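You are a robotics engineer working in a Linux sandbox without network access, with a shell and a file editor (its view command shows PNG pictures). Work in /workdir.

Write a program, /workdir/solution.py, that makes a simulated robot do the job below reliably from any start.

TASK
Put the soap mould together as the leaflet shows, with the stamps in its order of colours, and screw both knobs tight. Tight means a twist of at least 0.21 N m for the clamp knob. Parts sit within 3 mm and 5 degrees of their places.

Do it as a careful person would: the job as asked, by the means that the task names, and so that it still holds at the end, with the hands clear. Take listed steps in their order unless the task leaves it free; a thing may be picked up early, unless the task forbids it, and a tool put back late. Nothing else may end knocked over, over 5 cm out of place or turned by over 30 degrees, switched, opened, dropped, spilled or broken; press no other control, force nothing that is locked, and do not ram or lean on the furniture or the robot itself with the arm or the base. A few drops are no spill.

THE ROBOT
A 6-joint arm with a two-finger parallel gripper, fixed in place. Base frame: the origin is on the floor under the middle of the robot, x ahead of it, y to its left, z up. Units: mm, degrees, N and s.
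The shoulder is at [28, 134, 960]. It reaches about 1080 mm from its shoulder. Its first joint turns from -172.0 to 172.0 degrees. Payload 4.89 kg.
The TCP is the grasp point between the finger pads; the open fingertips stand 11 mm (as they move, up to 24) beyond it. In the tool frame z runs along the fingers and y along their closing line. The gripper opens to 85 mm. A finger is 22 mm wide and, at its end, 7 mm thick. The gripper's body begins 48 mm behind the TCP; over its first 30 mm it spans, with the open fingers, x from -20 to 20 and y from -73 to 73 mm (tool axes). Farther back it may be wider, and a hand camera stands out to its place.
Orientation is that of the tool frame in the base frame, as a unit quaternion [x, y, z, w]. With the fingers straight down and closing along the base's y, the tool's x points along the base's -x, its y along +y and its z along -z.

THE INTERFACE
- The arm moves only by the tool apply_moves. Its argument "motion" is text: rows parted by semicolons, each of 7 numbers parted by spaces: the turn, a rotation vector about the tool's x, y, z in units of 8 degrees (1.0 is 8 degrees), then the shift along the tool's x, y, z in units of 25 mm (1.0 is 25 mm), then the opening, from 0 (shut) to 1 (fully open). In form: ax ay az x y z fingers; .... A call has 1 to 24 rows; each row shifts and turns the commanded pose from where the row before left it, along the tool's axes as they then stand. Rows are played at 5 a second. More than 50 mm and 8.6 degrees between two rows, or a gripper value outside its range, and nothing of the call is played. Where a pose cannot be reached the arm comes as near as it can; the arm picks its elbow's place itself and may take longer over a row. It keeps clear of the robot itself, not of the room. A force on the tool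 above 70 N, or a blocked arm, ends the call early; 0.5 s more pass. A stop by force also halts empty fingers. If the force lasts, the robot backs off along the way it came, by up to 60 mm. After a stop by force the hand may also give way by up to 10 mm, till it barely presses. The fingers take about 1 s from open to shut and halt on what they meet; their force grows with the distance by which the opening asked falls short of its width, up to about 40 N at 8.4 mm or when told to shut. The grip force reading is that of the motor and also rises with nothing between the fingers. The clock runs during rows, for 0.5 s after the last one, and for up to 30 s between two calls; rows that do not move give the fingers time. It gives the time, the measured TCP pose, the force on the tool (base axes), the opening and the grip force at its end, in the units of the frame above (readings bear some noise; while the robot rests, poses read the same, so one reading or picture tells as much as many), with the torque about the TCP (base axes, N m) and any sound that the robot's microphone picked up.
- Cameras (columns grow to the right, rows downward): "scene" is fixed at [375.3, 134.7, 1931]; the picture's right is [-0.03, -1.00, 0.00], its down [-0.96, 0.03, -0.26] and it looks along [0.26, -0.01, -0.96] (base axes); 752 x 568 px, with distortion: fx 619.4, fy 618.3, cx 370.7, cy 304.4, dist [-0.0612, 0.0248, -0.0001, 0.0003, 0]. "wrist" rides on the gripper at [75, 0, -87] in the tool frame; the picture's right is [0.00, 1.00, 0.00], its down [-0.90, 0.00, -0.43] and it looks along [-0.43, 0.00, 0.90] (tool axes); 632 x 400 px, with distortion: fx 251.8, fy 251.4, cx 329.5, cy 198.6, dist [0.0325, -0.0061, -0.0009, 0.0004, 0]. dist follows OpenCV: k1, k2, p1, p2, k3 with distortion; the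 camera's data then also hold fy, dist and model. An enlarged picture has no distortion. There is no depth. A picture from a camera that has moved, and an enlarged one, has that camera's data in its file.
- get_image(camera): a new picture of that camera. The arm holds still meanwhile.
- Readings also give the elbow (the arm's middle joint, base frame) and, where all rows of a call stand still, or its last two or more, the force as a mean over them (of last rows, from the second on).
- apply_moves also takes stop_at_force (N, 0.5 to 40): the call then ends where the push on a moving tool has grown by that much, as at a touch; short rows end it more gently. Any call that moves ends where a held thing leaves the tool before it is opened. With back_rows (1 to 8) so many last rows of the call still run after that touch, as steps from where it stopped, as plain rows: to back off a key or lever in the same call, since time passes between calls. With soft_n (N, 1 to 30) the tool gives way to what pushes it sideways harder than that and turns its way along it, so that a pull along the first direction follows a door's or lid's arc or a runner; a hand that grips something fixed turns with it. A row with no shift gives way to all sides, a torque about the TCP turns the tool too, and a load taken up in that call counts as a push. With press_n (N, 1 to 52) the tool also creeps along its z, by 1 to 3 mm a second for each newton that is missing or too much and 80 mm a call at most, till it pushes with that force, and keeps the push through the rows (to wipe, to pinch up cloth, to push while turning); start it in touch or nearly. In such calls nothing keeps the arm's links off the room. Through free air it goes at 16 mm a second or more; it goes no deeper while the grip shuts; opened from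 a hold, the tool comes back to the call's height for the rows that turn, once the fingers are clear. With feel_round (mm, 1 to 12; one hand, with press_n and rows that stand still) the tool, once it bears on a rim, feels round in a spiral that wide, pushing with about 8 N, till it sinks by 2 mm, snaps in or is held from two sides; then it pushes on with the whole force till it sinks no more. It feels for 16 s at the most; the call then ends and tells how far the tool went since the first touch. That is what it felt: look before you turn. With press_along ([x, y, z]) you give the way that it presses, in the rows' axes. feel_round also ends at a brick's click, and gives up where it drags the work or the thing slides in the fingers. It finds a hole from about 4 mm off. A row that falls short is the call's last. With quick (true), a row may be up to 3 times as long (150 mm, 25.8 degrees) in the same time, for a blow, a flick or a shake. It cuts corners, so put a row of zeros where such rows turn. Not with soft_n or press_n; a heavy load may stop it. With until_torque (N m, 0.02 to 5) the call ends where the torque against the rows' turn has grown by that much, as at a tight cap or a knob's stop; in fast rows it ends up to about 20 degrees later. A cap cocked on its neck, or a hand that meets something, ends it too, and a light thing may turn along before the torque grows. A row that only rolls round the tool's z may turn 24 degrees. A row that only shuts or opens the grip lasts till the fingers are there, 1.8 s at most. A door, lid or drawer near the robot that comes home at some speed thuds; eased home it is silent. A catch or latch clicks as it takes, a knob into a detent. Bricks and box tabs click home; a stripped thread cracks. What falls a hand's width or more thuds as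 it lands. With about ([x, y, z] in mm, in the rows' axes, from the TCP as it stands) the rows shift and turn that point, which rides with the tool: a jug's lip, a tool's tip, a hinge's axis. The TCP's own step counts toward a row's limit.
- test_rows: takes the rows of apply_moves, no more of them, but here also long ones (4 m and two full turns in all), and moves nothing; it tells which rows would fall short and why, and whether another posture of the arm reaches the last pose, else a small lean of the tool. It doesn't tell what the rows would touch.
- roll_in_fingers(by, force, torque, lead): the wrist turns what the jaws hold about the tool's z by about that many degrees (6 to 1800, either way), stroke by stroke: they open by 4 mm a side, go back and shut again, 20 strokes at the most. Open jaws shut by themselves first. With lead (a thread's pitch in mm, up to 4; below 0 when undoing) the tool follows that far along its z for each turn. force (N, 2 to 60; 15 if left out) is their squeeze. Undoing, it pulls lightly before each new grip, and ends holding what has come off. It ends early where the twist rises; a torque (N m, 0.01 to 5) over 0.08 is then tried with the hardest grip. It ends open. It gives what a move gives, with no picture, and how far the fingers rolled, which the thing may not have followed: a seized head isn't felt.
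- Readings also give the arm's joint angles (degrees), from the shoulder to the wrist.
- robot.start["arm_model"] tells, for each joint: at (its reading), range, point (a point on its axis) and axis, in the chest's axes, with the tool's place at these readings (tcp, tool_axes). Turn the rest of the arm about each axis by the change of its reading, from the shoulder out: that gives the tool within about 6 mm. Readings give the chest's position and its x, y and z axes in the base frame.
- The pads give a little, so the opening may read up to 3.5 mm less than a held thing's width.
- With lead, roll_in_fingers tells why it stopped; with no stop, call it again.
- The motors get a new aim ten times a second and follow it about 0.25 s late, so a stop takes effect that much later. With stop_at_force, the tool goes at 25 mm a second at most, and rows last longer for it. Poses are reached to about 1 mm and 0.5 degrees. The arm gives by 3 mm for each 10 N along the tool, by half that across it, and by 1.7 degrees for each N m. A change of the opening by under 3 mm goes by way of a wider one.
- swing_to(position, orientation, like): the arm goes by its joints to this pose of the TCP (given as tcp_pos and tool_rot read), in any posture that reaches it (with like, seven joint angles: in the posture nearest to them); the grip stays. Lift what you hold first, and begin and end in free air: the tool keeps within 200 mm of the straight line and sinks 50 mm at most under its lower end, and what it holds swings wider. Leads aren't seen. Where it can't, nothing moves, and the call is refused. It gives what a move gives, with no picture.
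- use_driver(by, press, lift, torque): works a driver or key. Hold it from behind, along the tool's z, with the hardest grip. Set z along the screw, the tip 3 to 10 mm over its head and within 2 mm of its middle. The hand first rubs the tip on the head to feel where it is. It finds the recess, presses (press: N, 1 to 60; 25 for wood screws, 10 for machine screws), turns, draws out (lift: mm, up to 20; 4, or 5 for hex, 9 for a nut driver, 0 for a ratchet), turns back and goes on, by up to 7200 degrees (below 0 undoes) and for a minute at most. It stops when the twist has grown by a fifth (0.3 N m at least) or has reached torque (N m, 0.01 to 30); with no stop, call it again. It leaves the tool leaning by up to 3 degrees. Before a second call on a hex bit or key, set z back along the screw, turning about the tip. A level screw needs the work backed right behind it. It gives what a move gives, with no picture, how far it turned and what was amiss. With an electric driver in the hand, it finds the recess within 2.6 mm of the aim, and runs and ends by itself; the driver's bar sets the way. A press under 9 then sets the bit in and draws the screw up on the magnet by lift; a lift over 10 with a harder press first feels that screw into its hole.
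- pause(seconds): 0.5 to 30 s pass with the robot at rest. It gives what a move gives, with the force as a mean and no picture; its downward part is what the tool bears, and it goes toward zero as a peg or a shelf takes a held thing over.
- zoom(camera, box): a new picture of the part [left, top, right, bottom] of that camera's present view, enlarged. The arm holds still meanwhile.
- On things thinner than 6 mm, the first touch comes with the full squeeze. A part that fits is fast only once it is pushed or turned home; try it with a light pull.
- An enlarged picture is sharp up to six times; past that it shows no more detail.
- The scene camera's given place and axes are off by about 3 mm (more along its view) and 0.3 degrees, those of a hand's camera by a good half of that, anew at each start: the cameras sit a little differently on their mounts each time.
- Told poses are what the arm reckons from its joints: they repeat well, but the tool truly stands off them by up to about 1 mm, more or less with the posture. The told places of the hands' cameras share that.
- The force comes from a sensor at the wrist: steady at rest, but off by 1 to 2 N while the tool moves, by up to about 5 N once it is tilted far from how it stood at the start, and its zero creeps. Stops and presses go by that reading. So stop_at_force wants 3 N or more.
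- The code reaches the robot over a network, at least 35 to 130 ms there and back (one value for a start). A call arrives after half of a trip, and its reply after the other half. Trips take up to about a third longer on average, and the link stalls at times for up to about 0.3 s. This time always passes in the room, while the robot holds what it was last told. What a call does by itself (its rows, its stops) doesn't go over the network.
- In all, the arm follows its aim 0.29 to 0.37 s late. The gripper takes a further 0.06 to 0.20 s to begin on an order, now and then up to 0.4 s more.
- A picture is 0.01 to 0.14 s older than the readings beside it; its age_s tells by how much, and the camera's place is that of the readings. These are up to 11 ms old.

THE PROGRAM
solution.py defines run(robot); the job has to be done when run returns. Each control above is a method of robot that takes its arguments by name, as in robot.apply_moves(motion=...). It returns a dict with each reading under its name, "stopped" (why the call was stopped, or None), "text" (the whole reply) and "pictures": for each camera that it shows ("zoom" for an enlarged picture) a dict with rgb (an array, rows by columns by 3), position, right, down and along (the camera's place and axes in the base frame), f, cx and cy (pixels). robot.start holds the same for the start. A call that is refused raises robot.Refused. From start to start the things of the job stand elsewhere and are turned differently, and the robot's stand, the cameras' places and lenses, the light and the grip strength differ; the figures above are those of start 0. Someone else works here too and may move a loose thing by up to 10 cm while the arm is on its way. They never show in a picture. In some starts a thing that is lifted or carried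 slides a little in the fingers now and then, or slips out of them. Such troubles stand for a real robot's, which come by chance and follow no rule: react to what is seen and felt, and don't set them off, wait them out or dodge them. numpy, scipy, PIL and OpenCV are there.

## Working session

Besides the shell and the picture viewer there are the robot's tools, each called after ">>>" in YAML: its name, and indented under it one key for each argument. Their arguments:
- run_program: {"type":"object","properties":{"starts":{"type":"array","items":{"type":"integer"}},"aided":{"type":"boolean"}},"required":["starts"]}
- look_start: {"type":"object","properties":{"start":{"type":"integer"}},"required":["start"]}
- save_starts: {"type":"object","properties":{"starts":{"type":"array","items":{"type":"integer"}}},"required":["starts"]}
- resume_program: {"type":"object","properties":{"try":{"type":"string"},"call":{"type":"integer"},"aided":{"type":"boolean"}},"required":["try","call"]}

Start 0 reads:
clock: 0.0
tcp_pos: [444.1, 229.1, 1085.6]
tool_rot: [0.0, 1.0, 0.0, 0.001]
contact_force: [0.0, 0.0, 0.0]
moment: [0.0, 0.0, 0.0]
gripper_width: 85.1
gripper_force: 0.0
joint angles: [13.4, -8.4, 0.0, 106.1, 97.8, 90.0, 13.4]
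elbow: [-2.0, -8.2, 1379.9]
chest position: [-0.1, 0.1, 959.9]
chest axes: [[1.0, 0.0, 0.0], [0.0, 1.0, 0.0], [0.0, 0.0, 1.0]]
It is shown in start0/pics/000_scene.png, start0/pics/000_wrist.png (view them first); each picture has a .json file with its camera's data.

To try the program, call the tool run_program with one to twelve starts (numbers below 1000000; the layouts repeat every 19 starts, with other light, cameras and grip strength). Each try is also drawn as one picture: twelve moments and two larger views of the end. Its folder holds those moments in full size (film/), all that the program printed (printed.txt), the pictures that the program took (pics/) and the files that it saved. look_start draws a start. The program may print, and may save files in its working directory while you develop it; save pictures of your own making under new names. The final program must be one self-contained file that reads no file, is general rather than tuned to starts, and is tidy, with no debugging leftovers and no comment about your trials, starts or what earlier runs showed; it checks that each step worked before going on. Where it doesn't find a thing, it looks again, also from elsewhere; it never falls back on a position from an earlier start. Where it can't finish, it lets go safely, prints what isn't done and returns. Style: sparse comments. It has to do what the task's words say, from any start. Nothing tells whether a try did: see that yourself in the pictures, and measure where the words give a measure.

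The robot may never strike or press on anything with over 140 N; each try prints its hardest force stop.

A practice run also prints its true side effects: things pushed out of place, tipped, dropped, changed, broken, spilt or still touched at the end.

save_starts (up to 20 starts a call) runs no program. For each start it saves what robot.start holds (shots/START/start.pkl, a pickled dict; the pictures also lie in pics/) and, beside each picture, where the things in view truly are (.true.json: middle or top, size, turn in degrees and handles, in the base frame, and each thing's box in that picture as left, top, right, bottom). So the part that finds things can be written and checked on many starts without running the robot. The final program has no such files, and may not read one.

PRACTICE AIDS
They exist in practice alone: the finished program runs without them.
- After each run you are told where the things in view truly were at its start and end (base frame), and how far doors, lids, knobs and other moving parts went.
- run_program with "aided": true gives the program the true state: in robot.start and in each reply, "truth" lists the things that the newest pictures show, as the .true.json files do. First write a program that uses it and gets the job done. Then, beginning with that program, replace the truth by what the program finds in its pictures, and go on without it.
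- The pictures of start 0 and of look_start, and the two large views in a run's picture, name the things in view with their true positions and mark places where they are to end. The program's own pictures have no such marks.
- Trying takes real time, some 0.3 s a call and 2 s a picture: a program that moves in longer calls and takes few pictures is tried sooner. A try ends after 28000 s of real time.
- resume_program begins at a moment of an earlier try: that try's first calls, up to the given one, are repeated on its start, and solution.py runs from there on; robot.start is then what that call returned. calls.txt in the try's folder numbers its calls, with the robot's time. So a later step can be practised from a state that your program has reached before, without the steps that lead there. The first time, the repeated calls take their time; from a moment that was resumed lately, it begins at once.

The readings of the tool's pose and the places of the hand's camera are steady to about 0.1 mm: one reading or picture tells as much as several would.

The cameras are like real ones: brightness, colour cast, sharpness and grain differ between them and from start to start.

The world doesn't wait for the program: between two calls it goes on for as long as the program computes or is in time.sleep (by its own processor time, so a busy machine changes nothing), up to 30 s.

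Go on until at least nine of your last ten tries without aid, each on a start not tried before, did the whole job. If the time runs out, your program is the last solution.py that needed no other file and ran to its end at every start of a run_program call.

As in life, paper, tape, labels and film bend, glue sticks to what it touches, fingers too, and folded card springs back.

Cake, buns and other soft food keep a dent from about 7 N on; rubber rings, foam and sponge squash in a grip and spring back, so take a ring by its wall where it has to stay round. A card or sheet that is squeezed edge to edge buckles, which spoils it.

```bash
cd /workdir; ls -laR . | head -50; cat start0/pics/*.json; nproc; free -g; python3 -c "import cv2, numpy, scipy; print(cv2.__version__, numpy.__version__, scipy.__version__)"
```

```text
.:
total 16
drwxr-xr-x  4 agent agent 4096 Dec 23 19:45 .
drwxr-xr-x 22 root  root  4096 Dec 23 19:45 ..
drwxr-xr-x  2 agent agent 4096 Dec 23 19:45 pics
drwxr-xr-x  3 agent agent 4096 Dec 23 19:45 start0

./pics:
total 8
drwxr-xr-x 2 agent agent 4096 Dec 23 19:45 .
drwxr-xr-x 4 agent agent 4096 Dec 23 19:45 ..

./start0:
total 12
drwxr-xr-x 3 agent agent 4096 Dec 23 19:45 .
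drwxr-xr-x 4 agent agent 4096 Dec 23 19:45 ..
drwxr-xr-x 2 agent agent 4096 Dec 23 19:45 pics

./start0/pics:
total 980
drwxr-xr-x 2 agent agent   4096 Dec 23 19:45 .
drwxr-xr-x 3 agent agent   4096 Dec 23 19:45 ..
-rw-r--r-- 1 agent agent    276 Jan  1  1970 000_scene.json
-rw-r--r-- 1 agent agent 652432 Jan  1  1970 000_scene.png
-rw-r--r-- 1 agent agent    274 Jan  1  1970 000_wrist.json
-rw-r--r-- 1 agent agent 330697 Jan  1  1970 000_wrist.png
{"position": [375.3, 134.7, 1931.0], "right": [-0.0323, -0.9995, 0.0], "down": [-0.9641, 0.0311, -0.2639], "along": [0.2637, -0.0085, -0.9646], "f": 619.4, "cx": 370.7, "cy": 304.4, "fy": 618.3, "dist": [-0.0612, 0.0248, -0.0001, 0.0003, 0], "model": "radial", "age_s": 0.121}{"position": [369.3, 230.2, 1172.9], "right": [0.0007, 1.0, -0.0007], "down": [0.9027, -0.0003, 0.4302], "along": [0.4302, -0.0009, -0.9027], "f": 251.8, "cx": 329.5, "cy": 198.6, "fy": 251.4, "dist": [0.0325, -0.0061, -0.0009, 0.0004, 0], "model": "radial", "age_s": 0.108}2
               total        used        free      shared  buff/cache   available
Mem:               3           0           3           0           0           3
Swap:              0           0           0
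4.12.0 2.3.5 1.16.1
```

View /workdir/start0/pics/000_scene.png

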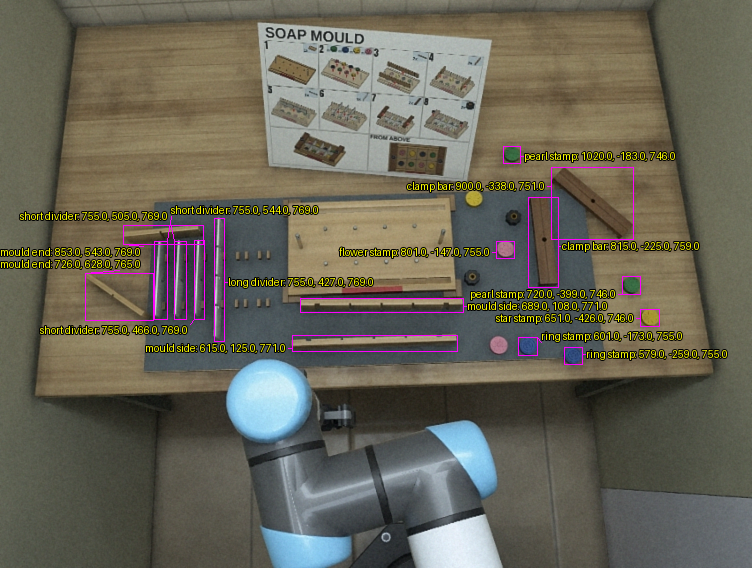

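View /workdir/start0/pics/000_wrist.png

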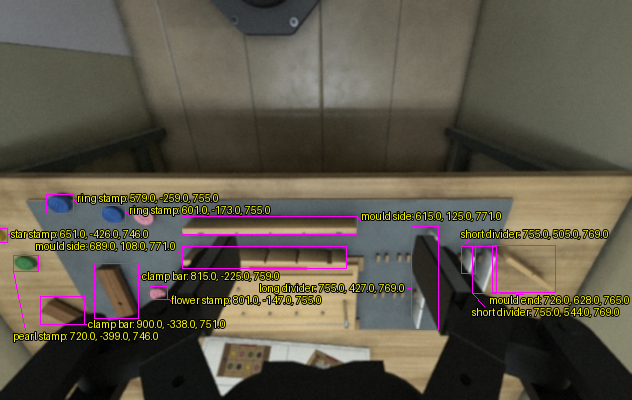

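>>> save_starts:
  starts: [0,1,2,3,4,5,6,7,8,9,10,11,12,13,14,15,16,17,18]

```text
shots/0: start.pkl, pics/000_scene.true.json, pics/000_wrist.true.json
shots/1: start.pkl, pics/000_scene.true.json, pics/000_wrist.true.json
shots/2: start.pkl, pics/000_scene.true.json, pics/000_wrist.true.json
shots/3: start.pkl, pics/000_scene.true.json, pics/000_wrist.true.json
shots/4: start.pkl, pics/000_scene.true.json, pics/000_wrist.true.json
shots/5: start.pkl, pics/000_scene.true.json, pics/000_wrist.true.json
shots/6: start.pkl, pics/000_scene.true.json, pics/000_wrist.true.json
shots/7: start.pkl, pics/000_scene.true.json, pics/000_wrist.true.json
shots/8: start.pkl, pics/000_scene.true.json, pics/000_wrist.true.json
shots/9: start.pkl, pics/000_scene.true.json, pics/000_wrist.true.json
shots/10: start.pkl, pics/000_scene.true.json, pics/000_wrist.true.json
shots/11: start.pkl, pics/000_scene.true.json, pics/000_wrist.true.json
shots/12: start.pkl, pics/000_scene.true.json, pics/000_wrist.true.json
shots/13: start.pkl, pics/000_scene.true.json, pics/000_wrist.true.json
shots/14: start.pkl, pics/000_scene.true.json, pics/000_wrist.true.json
shots/15: start.pkl, pics/000_scene.true.json, pics/000_wrist.true.json
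shots/16: start.pkl, pics/000_scene.true.json, pics/000_wrist.true.json
shots/17: start.pkl, pics/000_scene.true.json, pics/000_wrist.true.json
shots/18: start.pkl, pics/000_scene.true.json, pics/000_wrist.true.json
```

>>> look_start:
  start: 1

```text
clock: 0.0
tcp_pos: [558.8, -43.0, 1098.8]
tool_rot: [0.0, 1.0, 0.0, 0.0]
contact_force: [0.0, 0.0, 0.0]
moment: [0.0, 0.0, 0.0]
gripper_width: 85.3
gripper_force: 0.1
joint angles: [-20.5, -0.9, 0.0, 97.4, 96.4, 90.0, -20.4]
elbow: [56.1, 9.1, 1385.2]
chest position: [0.0, -0.1, 959.8]
chest axes: [[1.0, 0.0, 0.0], [0.0, 1.0, 0.0], [0.0, 0.0, 1.0]]
pictures: runs/002_start1/pics/000_scene.png, runs/002_start1/pics/000_wrist.png
```

```bash
cd /workdir; cat shots/0/pics/000_scene.true.json | python3 -m json.tool --compact | head -c 9000; echo; python3 -c "
import pickle
d=pickle.load(open('shots/0/start.pkl','rb'))
for k,v in d.items():
    if k=='pictures':
        for c,p in v.items(): print(c,{a:(b.shape if a=='rgb' else b) for a,b in p.items()})
    else: print(k,v)
"; ls shots/0/pics
```

```text
{"time_s":0.0,"things":[{"name":"mould side","centre":[689.0,108.0,771.0],"size":[310.0,12.0,45.0],"yaw":89.0,"tilt":0,"foot_top_z":[749.0,794.0],"box":[300,298,463,312]},{"name":"mould end","centre":[726.0,628.0,765.0],"size":[151.0,10.0,40.0],"yaw":55.0,"tilt":4,"foot_top_z":[740.0,790.0],"box":[85,273,153,320]},{"name":"clamp bar","centre":[815.0,-225.0,759.0],"size":[36.0,186.0,20.0],"yaw":-90.0,"tilt":0,"foot_top_z":[749.0,769.0],"box":[528,197,558,287]},{"name":"mould side","centre":[615.0,125.0,771.0],"size":[310.0,12.0,45.0],"yaw":-90.0,"tilt":0,"foot_top_z":[749.0,794.0],"box":[292,335,457,351]},{"name":"mould end","centre":[853.0,543.0,769.0],"size":[151.0,10.0,40.0],"yaw":94.0,"tilt":0,"foot_top_z":[749.0,789.0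],"box":[123,225,203,244]},{"name":"clamp bar","centre":[900.0,-338.0,751.0],"size":[36.0,186.0,20.0],"yaw":134.0,"tilt":1,"foot_top_z":[740.0,762.0],"box":[551,167,633,239]},{"name":"long divider","centre":[755.0,427.0,769.0],"size":[243.0,4.0,40.0],"yaw":0.0,"tilt":0,"foot_top_z":[749.0,789.0],"box":[214,218,224,341]},{"name":"short divider","centre":[755.0,466.0,769.0],"size":[151.0,4.0,40.0],"yaw":0.0,"tilt":0,"foot_top_z":[749.0,789.0],"box":[194,240,204,319]},{"name":"short divider","centre":[755.0,505.0,769.0],"size":[151.0,4.0,40.0],"yaw":0.0,"tilt":0,"foot_top_z":[749.0,789.0],"box":[174,241,186,319]},{"name":"short divider","centre":[755.0,544.0,769.0],"size":[151.0,4.0,40.0],"yaw":0.0,"tilt":0,"foot_top_z":[749.0,789.0],"box":[154,241,167,319]},{"name":"flower stamp","centre":[801.0,-147.0,755.0],"size":[34.0,34.0,12.0],"yaw":61.0,"tilt":0,"foot_top_z":[749.0,761.0],"box":[496,241,514,258]},{"name":"star stamp","centre":[651.0,-426.0,746.0],"size":[34.0,34.0,12.0],"yaw":-119.0,"tilt":0,"foot_top_z":[740.0,752.0],"box":[640,309,659,326]},{"name":"ring stamp","centre":[579.0,-259.0,755.0],"size":[34.0,34.0,12.0],"yaw":-43.0,"tilt":0,"foot_top_z":[749.0,761.0],"box":[564,347,582,364]},{"name":"pearl stamp","centre":[1020.0,-183.0,746.0],"size":[34.0,34.0,12.0],"yaw":-11.0,"tilt":0,"foot_top_z":[740.0,752.0],"box":[503,146,520,163]},{"name":"ring stamp","centre":[601.0,-173.0,755.0],"size":[34.0,34.0,12.0],"yaw":128.0,"tilt":0,"foot_top_z":[749.0,761.0],"box":[518,337,537,355]},{"name":"pearl stamp","centre":[720.0,-399.0,746.0],"size":[34.0,34.0,12.0],"yaw":-21.0,"tilt":0,"foot_top_z":[740.0,752.0],"box":[622,276,640,294]}]}

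stopped None
text clock: 0.0
tcp_pos: [444.1, 229.1, 1085.6]
tool_rot: [0.0, 1.0, 0.0, 0.001]
contact_force: [0.0, 0.0, 0.0]
moment: [0.0, 0.0, 0.0]
gripper_width: 85.1
gripper_force: 0.0
joint angles: [13.4, -8.4, 0.0, 106.1, 97.8, 90.0, 13.4]
elbow: [-2.0, -8.2, 1379.9]
chest position: [-0.1, 0.1, 959.9]
chest axes: [[1.0, 0.0, 0.0], [0.0, 1.0, 0.0], [0.0, 0.0, 1.0]]
clock 0.0
tcp_pos [444.1, 229.1, 1085.6]
tool_rot [0.0, 1.0, 0.0, 0.001]
contact_force [0.0, 0.0, 0.0]
moment [0.0, 0.0, 0.0]
gripper_width 85.1
gripper_force 0.0
joint angles [13.4, -8.4, 0.0, 106.1, 97.8, 90.0, 13.4]
elbow [-2.0, -8.2, 1379.9]
chest position [-0.1, 0.1, 959.9]
chest axes [[1.0, 0.0, 0.0], [0.0, 1.0, 0.0], [0.0, 0.0, 1.0]]
scene {'position': array([ 375.3,  134.7, 1931. ]), 'right': array([-0.0323, -0.9995,  0.    ]), 'down': array([-0.9641,  0.0311, -0.2639]), 'along': array([ 0.2637, -0.0085, -0.9646]), 'f': 619.4, 'cx': 370.7, 'cy': 304.4, 'fy': 618.3, 'dist': array([-0.0612,  0.0248, -0.0001,  0.0003,  0.    ]), 'model': 'radial', 'age_s': 0.121, 'rgb': (568, 752, 3)}
wrist {'position': array([ 369.3,  230.2, 1172.9]), 'right': array([ 7.e-04,  1.e+00, -7.e-04]), 'down': array([ 9.027e-01, -3.000e-04,  4.302e-01]), 'along': array([ 4.302e-01, -9.000e-04, -9.027e-01]), 'f': 251.8, 'cx': 329.5, 'cy': 198.6, 'fy': 251.4, 'dist': array([ 0.0325, -0.0061, -0.0009,  0.0004,  0.    ]), 'model': 'radial', 'age_s': 0.108, 'rgb': (400, 632, 3)}
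arm_model {'at': [13.43, -8.36, 0.0, 106.11, 97.81, 90.04, 13.4], 'range': [[-170.0, 170.0], [-95.0, 112.0], [0.0, 0.0], [2.0, 164.0], [-66.0, 273.0], [-170.0, 170.0], [-175.0, 175.0]], 'point': [[60.0, 0.0, 0.0], [27.9, 134.2, 0.0], [27.9, 134.2, 0.0], [-1.7, -7.5, 420.5], [376.1, 82.7, 367.6], [346.6, 206.2, 367.6], [443.9, 229.4, 267.7]], 'axis': [[0.0, 0.0, 1.0], [-0.2323, 0.9726, 0.0], [0.0, 0.0, 0.0], [-0.2323, 0.9726, 0.0], [0.2323, -0.9726, 0.0], [-0.9726, -0.2323, -0.001], [0.0011, -0.0005, -1.0]], 'slides': [False, False, False, False, False, False, False], 'tcp': [444.1, 229.3, 125.6], 'tool_axes': [[-1.0, -0.0006, -0.0011], [-0.0006, 1.0, -0.0005], [0.0011, -0.0005, -1.0]]}
000_scene.json
000_scene.png
000_scene.true.json
000_wrist.json
000_wrist.png
000_wrist.true.json
```

View /workdir/runs/002_start1/pics/000_scene.png

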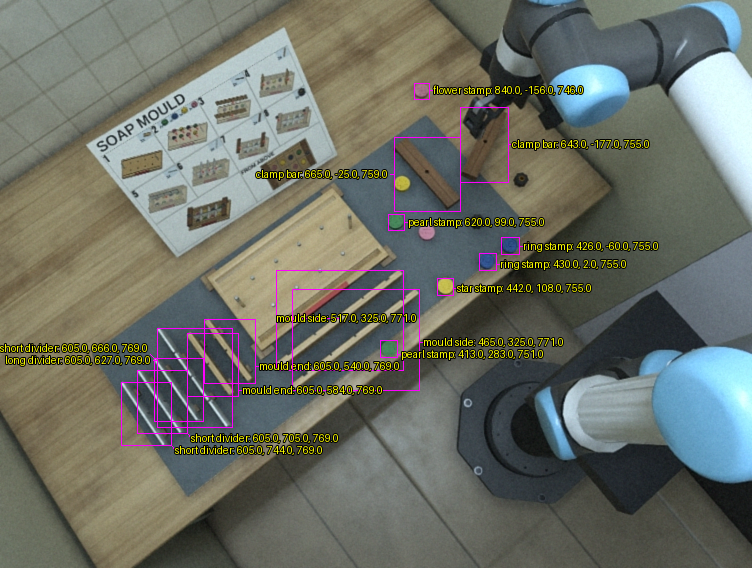

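```bash
cd /workdir; mkdir -p v; python3 -c "
import pickle,cv2,numpy as np
ims=[]
for i in range(19):
    d=pickle.load(open(f'shots/{i}/start.pkl','rb'))
    p=d['pictures']['scene']; w=d['pictures']['wrist']
    print(i,d['tcp_pos'],d['tool_rot'],d['joint angles'],d['chest position'],p['position'],p['along'],p['f'],p['rgb'].shape,w['f'],w['rgb'].shape, w['position']-np.array(d['tcp_pos']),w['along'])
    im=p['rgb'][:,:,::-1].copy(); im=cv2.resize(im,(752,568)); cv2.putText(im,str(i),(10,40),0,1.2,(0,0,255),2)
    ims.append(im)
ims.append(ims[0]*0)
for k in range(5):
    a=ims[4*k:4*k+4]
    cv2.imwrite(f'v/m{k}.png',np.vstack([np.hstack(a[:2]),np.hstack(a[2:])]))
"
```

```text
0 [444.1, 229.1, 1085.6] [0.0, 1.0, 0.0, 0.001] [13.4, -8.4, 0.0, 106.1, 97.8, 90.0, 13.4] [-0.1, 0.1, 959.9] [ 375.3  134.7 1931. ] [ 0.2637 -0.0085 -0.9646] 619.4 (568, 752, 3) 251.8 (400, 632, 3) [-74.8   1.1  87.3] [ 4.302e-01 -9.000e-04 -9.027e-01]
1 [558.8, -43.0, 1098.8] [0.0, 1.0, 0.0, 0.0] [-20.5, -0.9, 0.0, 97.4, 96.4, 90.0, -20.4] [0.0, -0.1, 959.8] [ 290.4  429.6 1881.6] [ 0.1844 -0.1434 -0.9723] 558.0 (568, 752, 3) 251.8 (400, 632, 3) [-73.6  -0.7  87.1] [ 0.4316 -0.001  -0.902 ]
2 [129.4, 501.2, 1067.4] [0.0, 1.0, 0.0, 0.0] [66.8, 0.4, 0.0, 100.7, 101.1, 90.0, 66.8] [-0.0, 0.0, 959.9] [  96.5  761.1 1668.5] [ 0.4812 -0.4105 -0.7745] 756.2 (568, 752, 3) 251.8 (400, 632, 3) [-75.4   1.5  87.6] [ 4.293e-01 -2.000e-04 -9.031e-01]
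3 [558.8, 31.5, 1065.8] [-0.001, 1.0, 0.001, -0.002] [-12.0, -0.3, 0.0, 101.6, 101.1, 90.0, -12.1] [-0.1, -0.1, 960.1] [ 290.8  504.  2197.4] [ 0.2474 -0.2062 -0.9467] 735.9 (568, 752, 3) 251.8 (400, 632, 3) [-74.1  -1.2  87.6] [ 0.4275  0.0011 -0.904 ]
4 [555.6, 75.2, 1070.7] [0.001, 1.0, 0.0, 0.0] [-6.9, -0.3, 0.0, 101.0, 100.6, 90.0, -6.8] [0.0, -0.1, 959.9] [ 240.6  725.5 1705.2] [ 0.3146 -0.4048 -0.8586] 659.7 (568, 752, 3) 251.8 (400, 632, 3) [-75.3   1.1  87.1] [ 4.306e-01  3.000e-04 -9.026e-01]
5 [516.2, 90.2, 1086.2] [-0.001, 1.0, 0.0, 0.001] [-5.6, -5.8, 0.0, 103.8, 98.1, 90.0, -5.6] [0.2, -0.0, 960.2] [  90.9  667.3 1718.2] [ 0.4672 -0.3952 -0.791 ] 610.6 (568, 752, 3) 251.8 (400, 632, 3) [-75.5   0.9  87.2] [ 0.4313  0.0029 -0.9022]
6 [291.8, 452.3, 1003.1] [0.0, 1.0, 0.0, -0.001] [47.6, 3.2, 0.0, 107.6, 110.7, 90.0, 47.6] [-0.0, 0.1, 960.0] [-144.7  838.3 1402.5] [ 0.6095 -0.562  -0.5592] 544.4 (568, 752, 3) 251.8 (400, 632, 3) [-76.6   0.2  87.4] [ 4.290e-01  6.000e-04 -9.032e-01]
7 [572.6, -111.8, 1019.0] [0.0, 1.0, 0.0, 0.0] [-27.1, 4.7, 0.0, 103.5, 108.2, 90.0, -27.1] [0.2, -0.1, 959.9] [ 522.1  806.5 1695.6] [ 0.1302 -0.4719 -0.872 ] 568.6 (568, 752, 3) 251.8 (400, 632, 3) [-74.2  -0.8  87.2] [ 4.312e-01  6.000e-04 -9.022e-01]
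8 [414.0, 286.4, 1074.1] [0.0, 1.0, 0.0, 0.001] [21.9, -7.0, 0.0, 106.6, 99.7, 90.0, 21.9] [0.1, 0.0, 960.1] [  48.3 -420.8 1608.3] [ 0.542   0.4044 -0.7367] 576.3 (568, 752, 3) 251.8 (400, 632, 3) [-74.1  -0.7  87.1] [ 4.309e-01  4.000e-04 -9.024e-01]
9 [532.5, 175.4, 1001.9] [0.0, 1.0, 0.0, 0.0] [4.9, 2.7, 0.0, 108.3, 111.0, 90.0, 5.0] [-0.0, 0.0, 960.2] [ 155.8  771.4 1690.6] [ 0.3036 -0.4549 -0.8372] 589.9 (568, 752, 3) 251.8 (400, 632, 3) [-74.   -0.5  87.3] [ 0.4311 -0.0013 -0.9023]
10 [457.7, -254.4, 1049.1] [0.0, 1.0, 0.0, 0.0] [-49.1, -3.8, 0.0, 107.5, 103.7, 90.0, -49.1] [-0.1, 0.0, 960.0] [ -41.9  562.6 1623.2] [ 0.4732 -0.4544 -0.7547] 581.6 (568, 752, 3) 251.8 (400, 632, 3) [-76.4   0.4  87.6] [ 0.4286  0.0012 -0.9035]
11 [572.6, -17.0, 1048.2] [0.001, 1.0, 0.001, 0.0] [-17.1, 2.0, 0.0, 102.0, 103.9, 89.9, -17.0] [0.1, 0.2, 960.0] [-183.3  771.5 1422.6] [ 0.6994 -0.4599 -0.5471] 713.5 (568, 752, 3) 251.8 (400, 632, 3) [-74.9   1.1  87.3] [ 0.4296  0.0014 -0.903 ]
12 [289.8, 332.7, 1081.4] [-0.001, 1.0, 0.0, 0.0] [36.0, -14.6, 0.0, 111.6, 97.0, 90.0, 36.0] [0.0, 0.0, 960.0] [ 157.5 -314.5 1739.4] [ 0.3998  0.321  -0.8586] 560.5 (568, 752, 3) 251.8 (400, 632, 3) [-74.1  -0.2  87.5] [ 4.292e-01 -1.000e-04 -9.032e-01]
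13 [295.3, 573.1, 1080.1] [0.001, 1.0, 0.0, 0.0] [55.2, 15.8, 0.0, 81.1, 96.9, 89.9, 55.2] [-0.1, 0.1, 959.7] [ 307.8 -137.4 1858.2] [ 0.1998  0.2617 -0.9443] 521.8 (568, 752, 3) 251.8 (400, 632, 3) [-74.9  -1.   87.2] [ 0.4298  0.0015 -0.9029]
14 [393.1, 288.1, 1042.4] [-0.001, 1.0, 0.0, -0.001] [23.1, -8.2, 0.0, 112.4, 104.2, 89.9, 23.1] [-0.0, 0.1, 960.0] [ 258.2 -256.  1781.1] [ 0.3286  0.4016 -0.8548] 481.6 (568, 752, 3) 251.8 (400, 632, 3) [-76.2  -0.1  87.3] [ 4.302e-01  6.000e-04 -9.027e-01]
15 [283.5, 428.5, 1068.2] [-0.001, 1.0, 0.0, 0.0] [46.4, -2.8, 0.0, 103.7, 100.9, 90.0, 46.3] [-0.0, -0.0, 960.1] [  -8.3 -260.8 1669.2] [ 0.5392  0.3251 -0.7769] 721.0 (568, 752, 3) 251.8 (400, 632, 3) [-75.9  -0.5  87.4] [ 4.311e-01  2.000e-04 -9.024e-01]
16 [557.0, -61.8, 1060.5] [0.0, 1.0, 0.0, 0.0] [-22.6, -0.1, 0.0, 102.2, 102.2, 90.0, -22.6] [0.0, -0.2, 960.0] [ 399.1  677.4 1870.6] [ 0.1596 -0.2796 -0.9468] 574.0 (568, 752, 3) 251.8 (400, 632, 3) [-74.8   1.3  87.3] [ 4.301e-01  2.000e-04 -9.029e-01]
17 [430.5, 323.0, 990.4] [0.0, 1.0, -0.001, -0.001] [25.3, 1.7, 0.0, 111.2, 112.7, 90.0, 25.3] [-0.1, -0.0, 959.9] [ 420.5  372.7 1850. ] [ 0.2167 -0.1989 -0.9558] 515.0 (568, 752, 3) 251.8 (400, 632, 3) [-76.4   0.3  87.4] [ 0.4276 -0.0019 -0.904 ]
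18 [502.3, -238.6, 1080.0] [0.0, 1.0, -0.001, 0.0] [-43.8, -0.3, 0.0, 99.6, 99.3, 90.1, -43.8] [-0.1, 0.0, 960.0] [ 160.9  705.2 1501.3] [ 0.5143 -0.524  -0.6789] 643.9 (568, 752, 3) 251.8 (400, 632, 3) [-75.1  -0.8  87.2] [ 4.300e-01 -9.000e-04 -9.028e-01]
```

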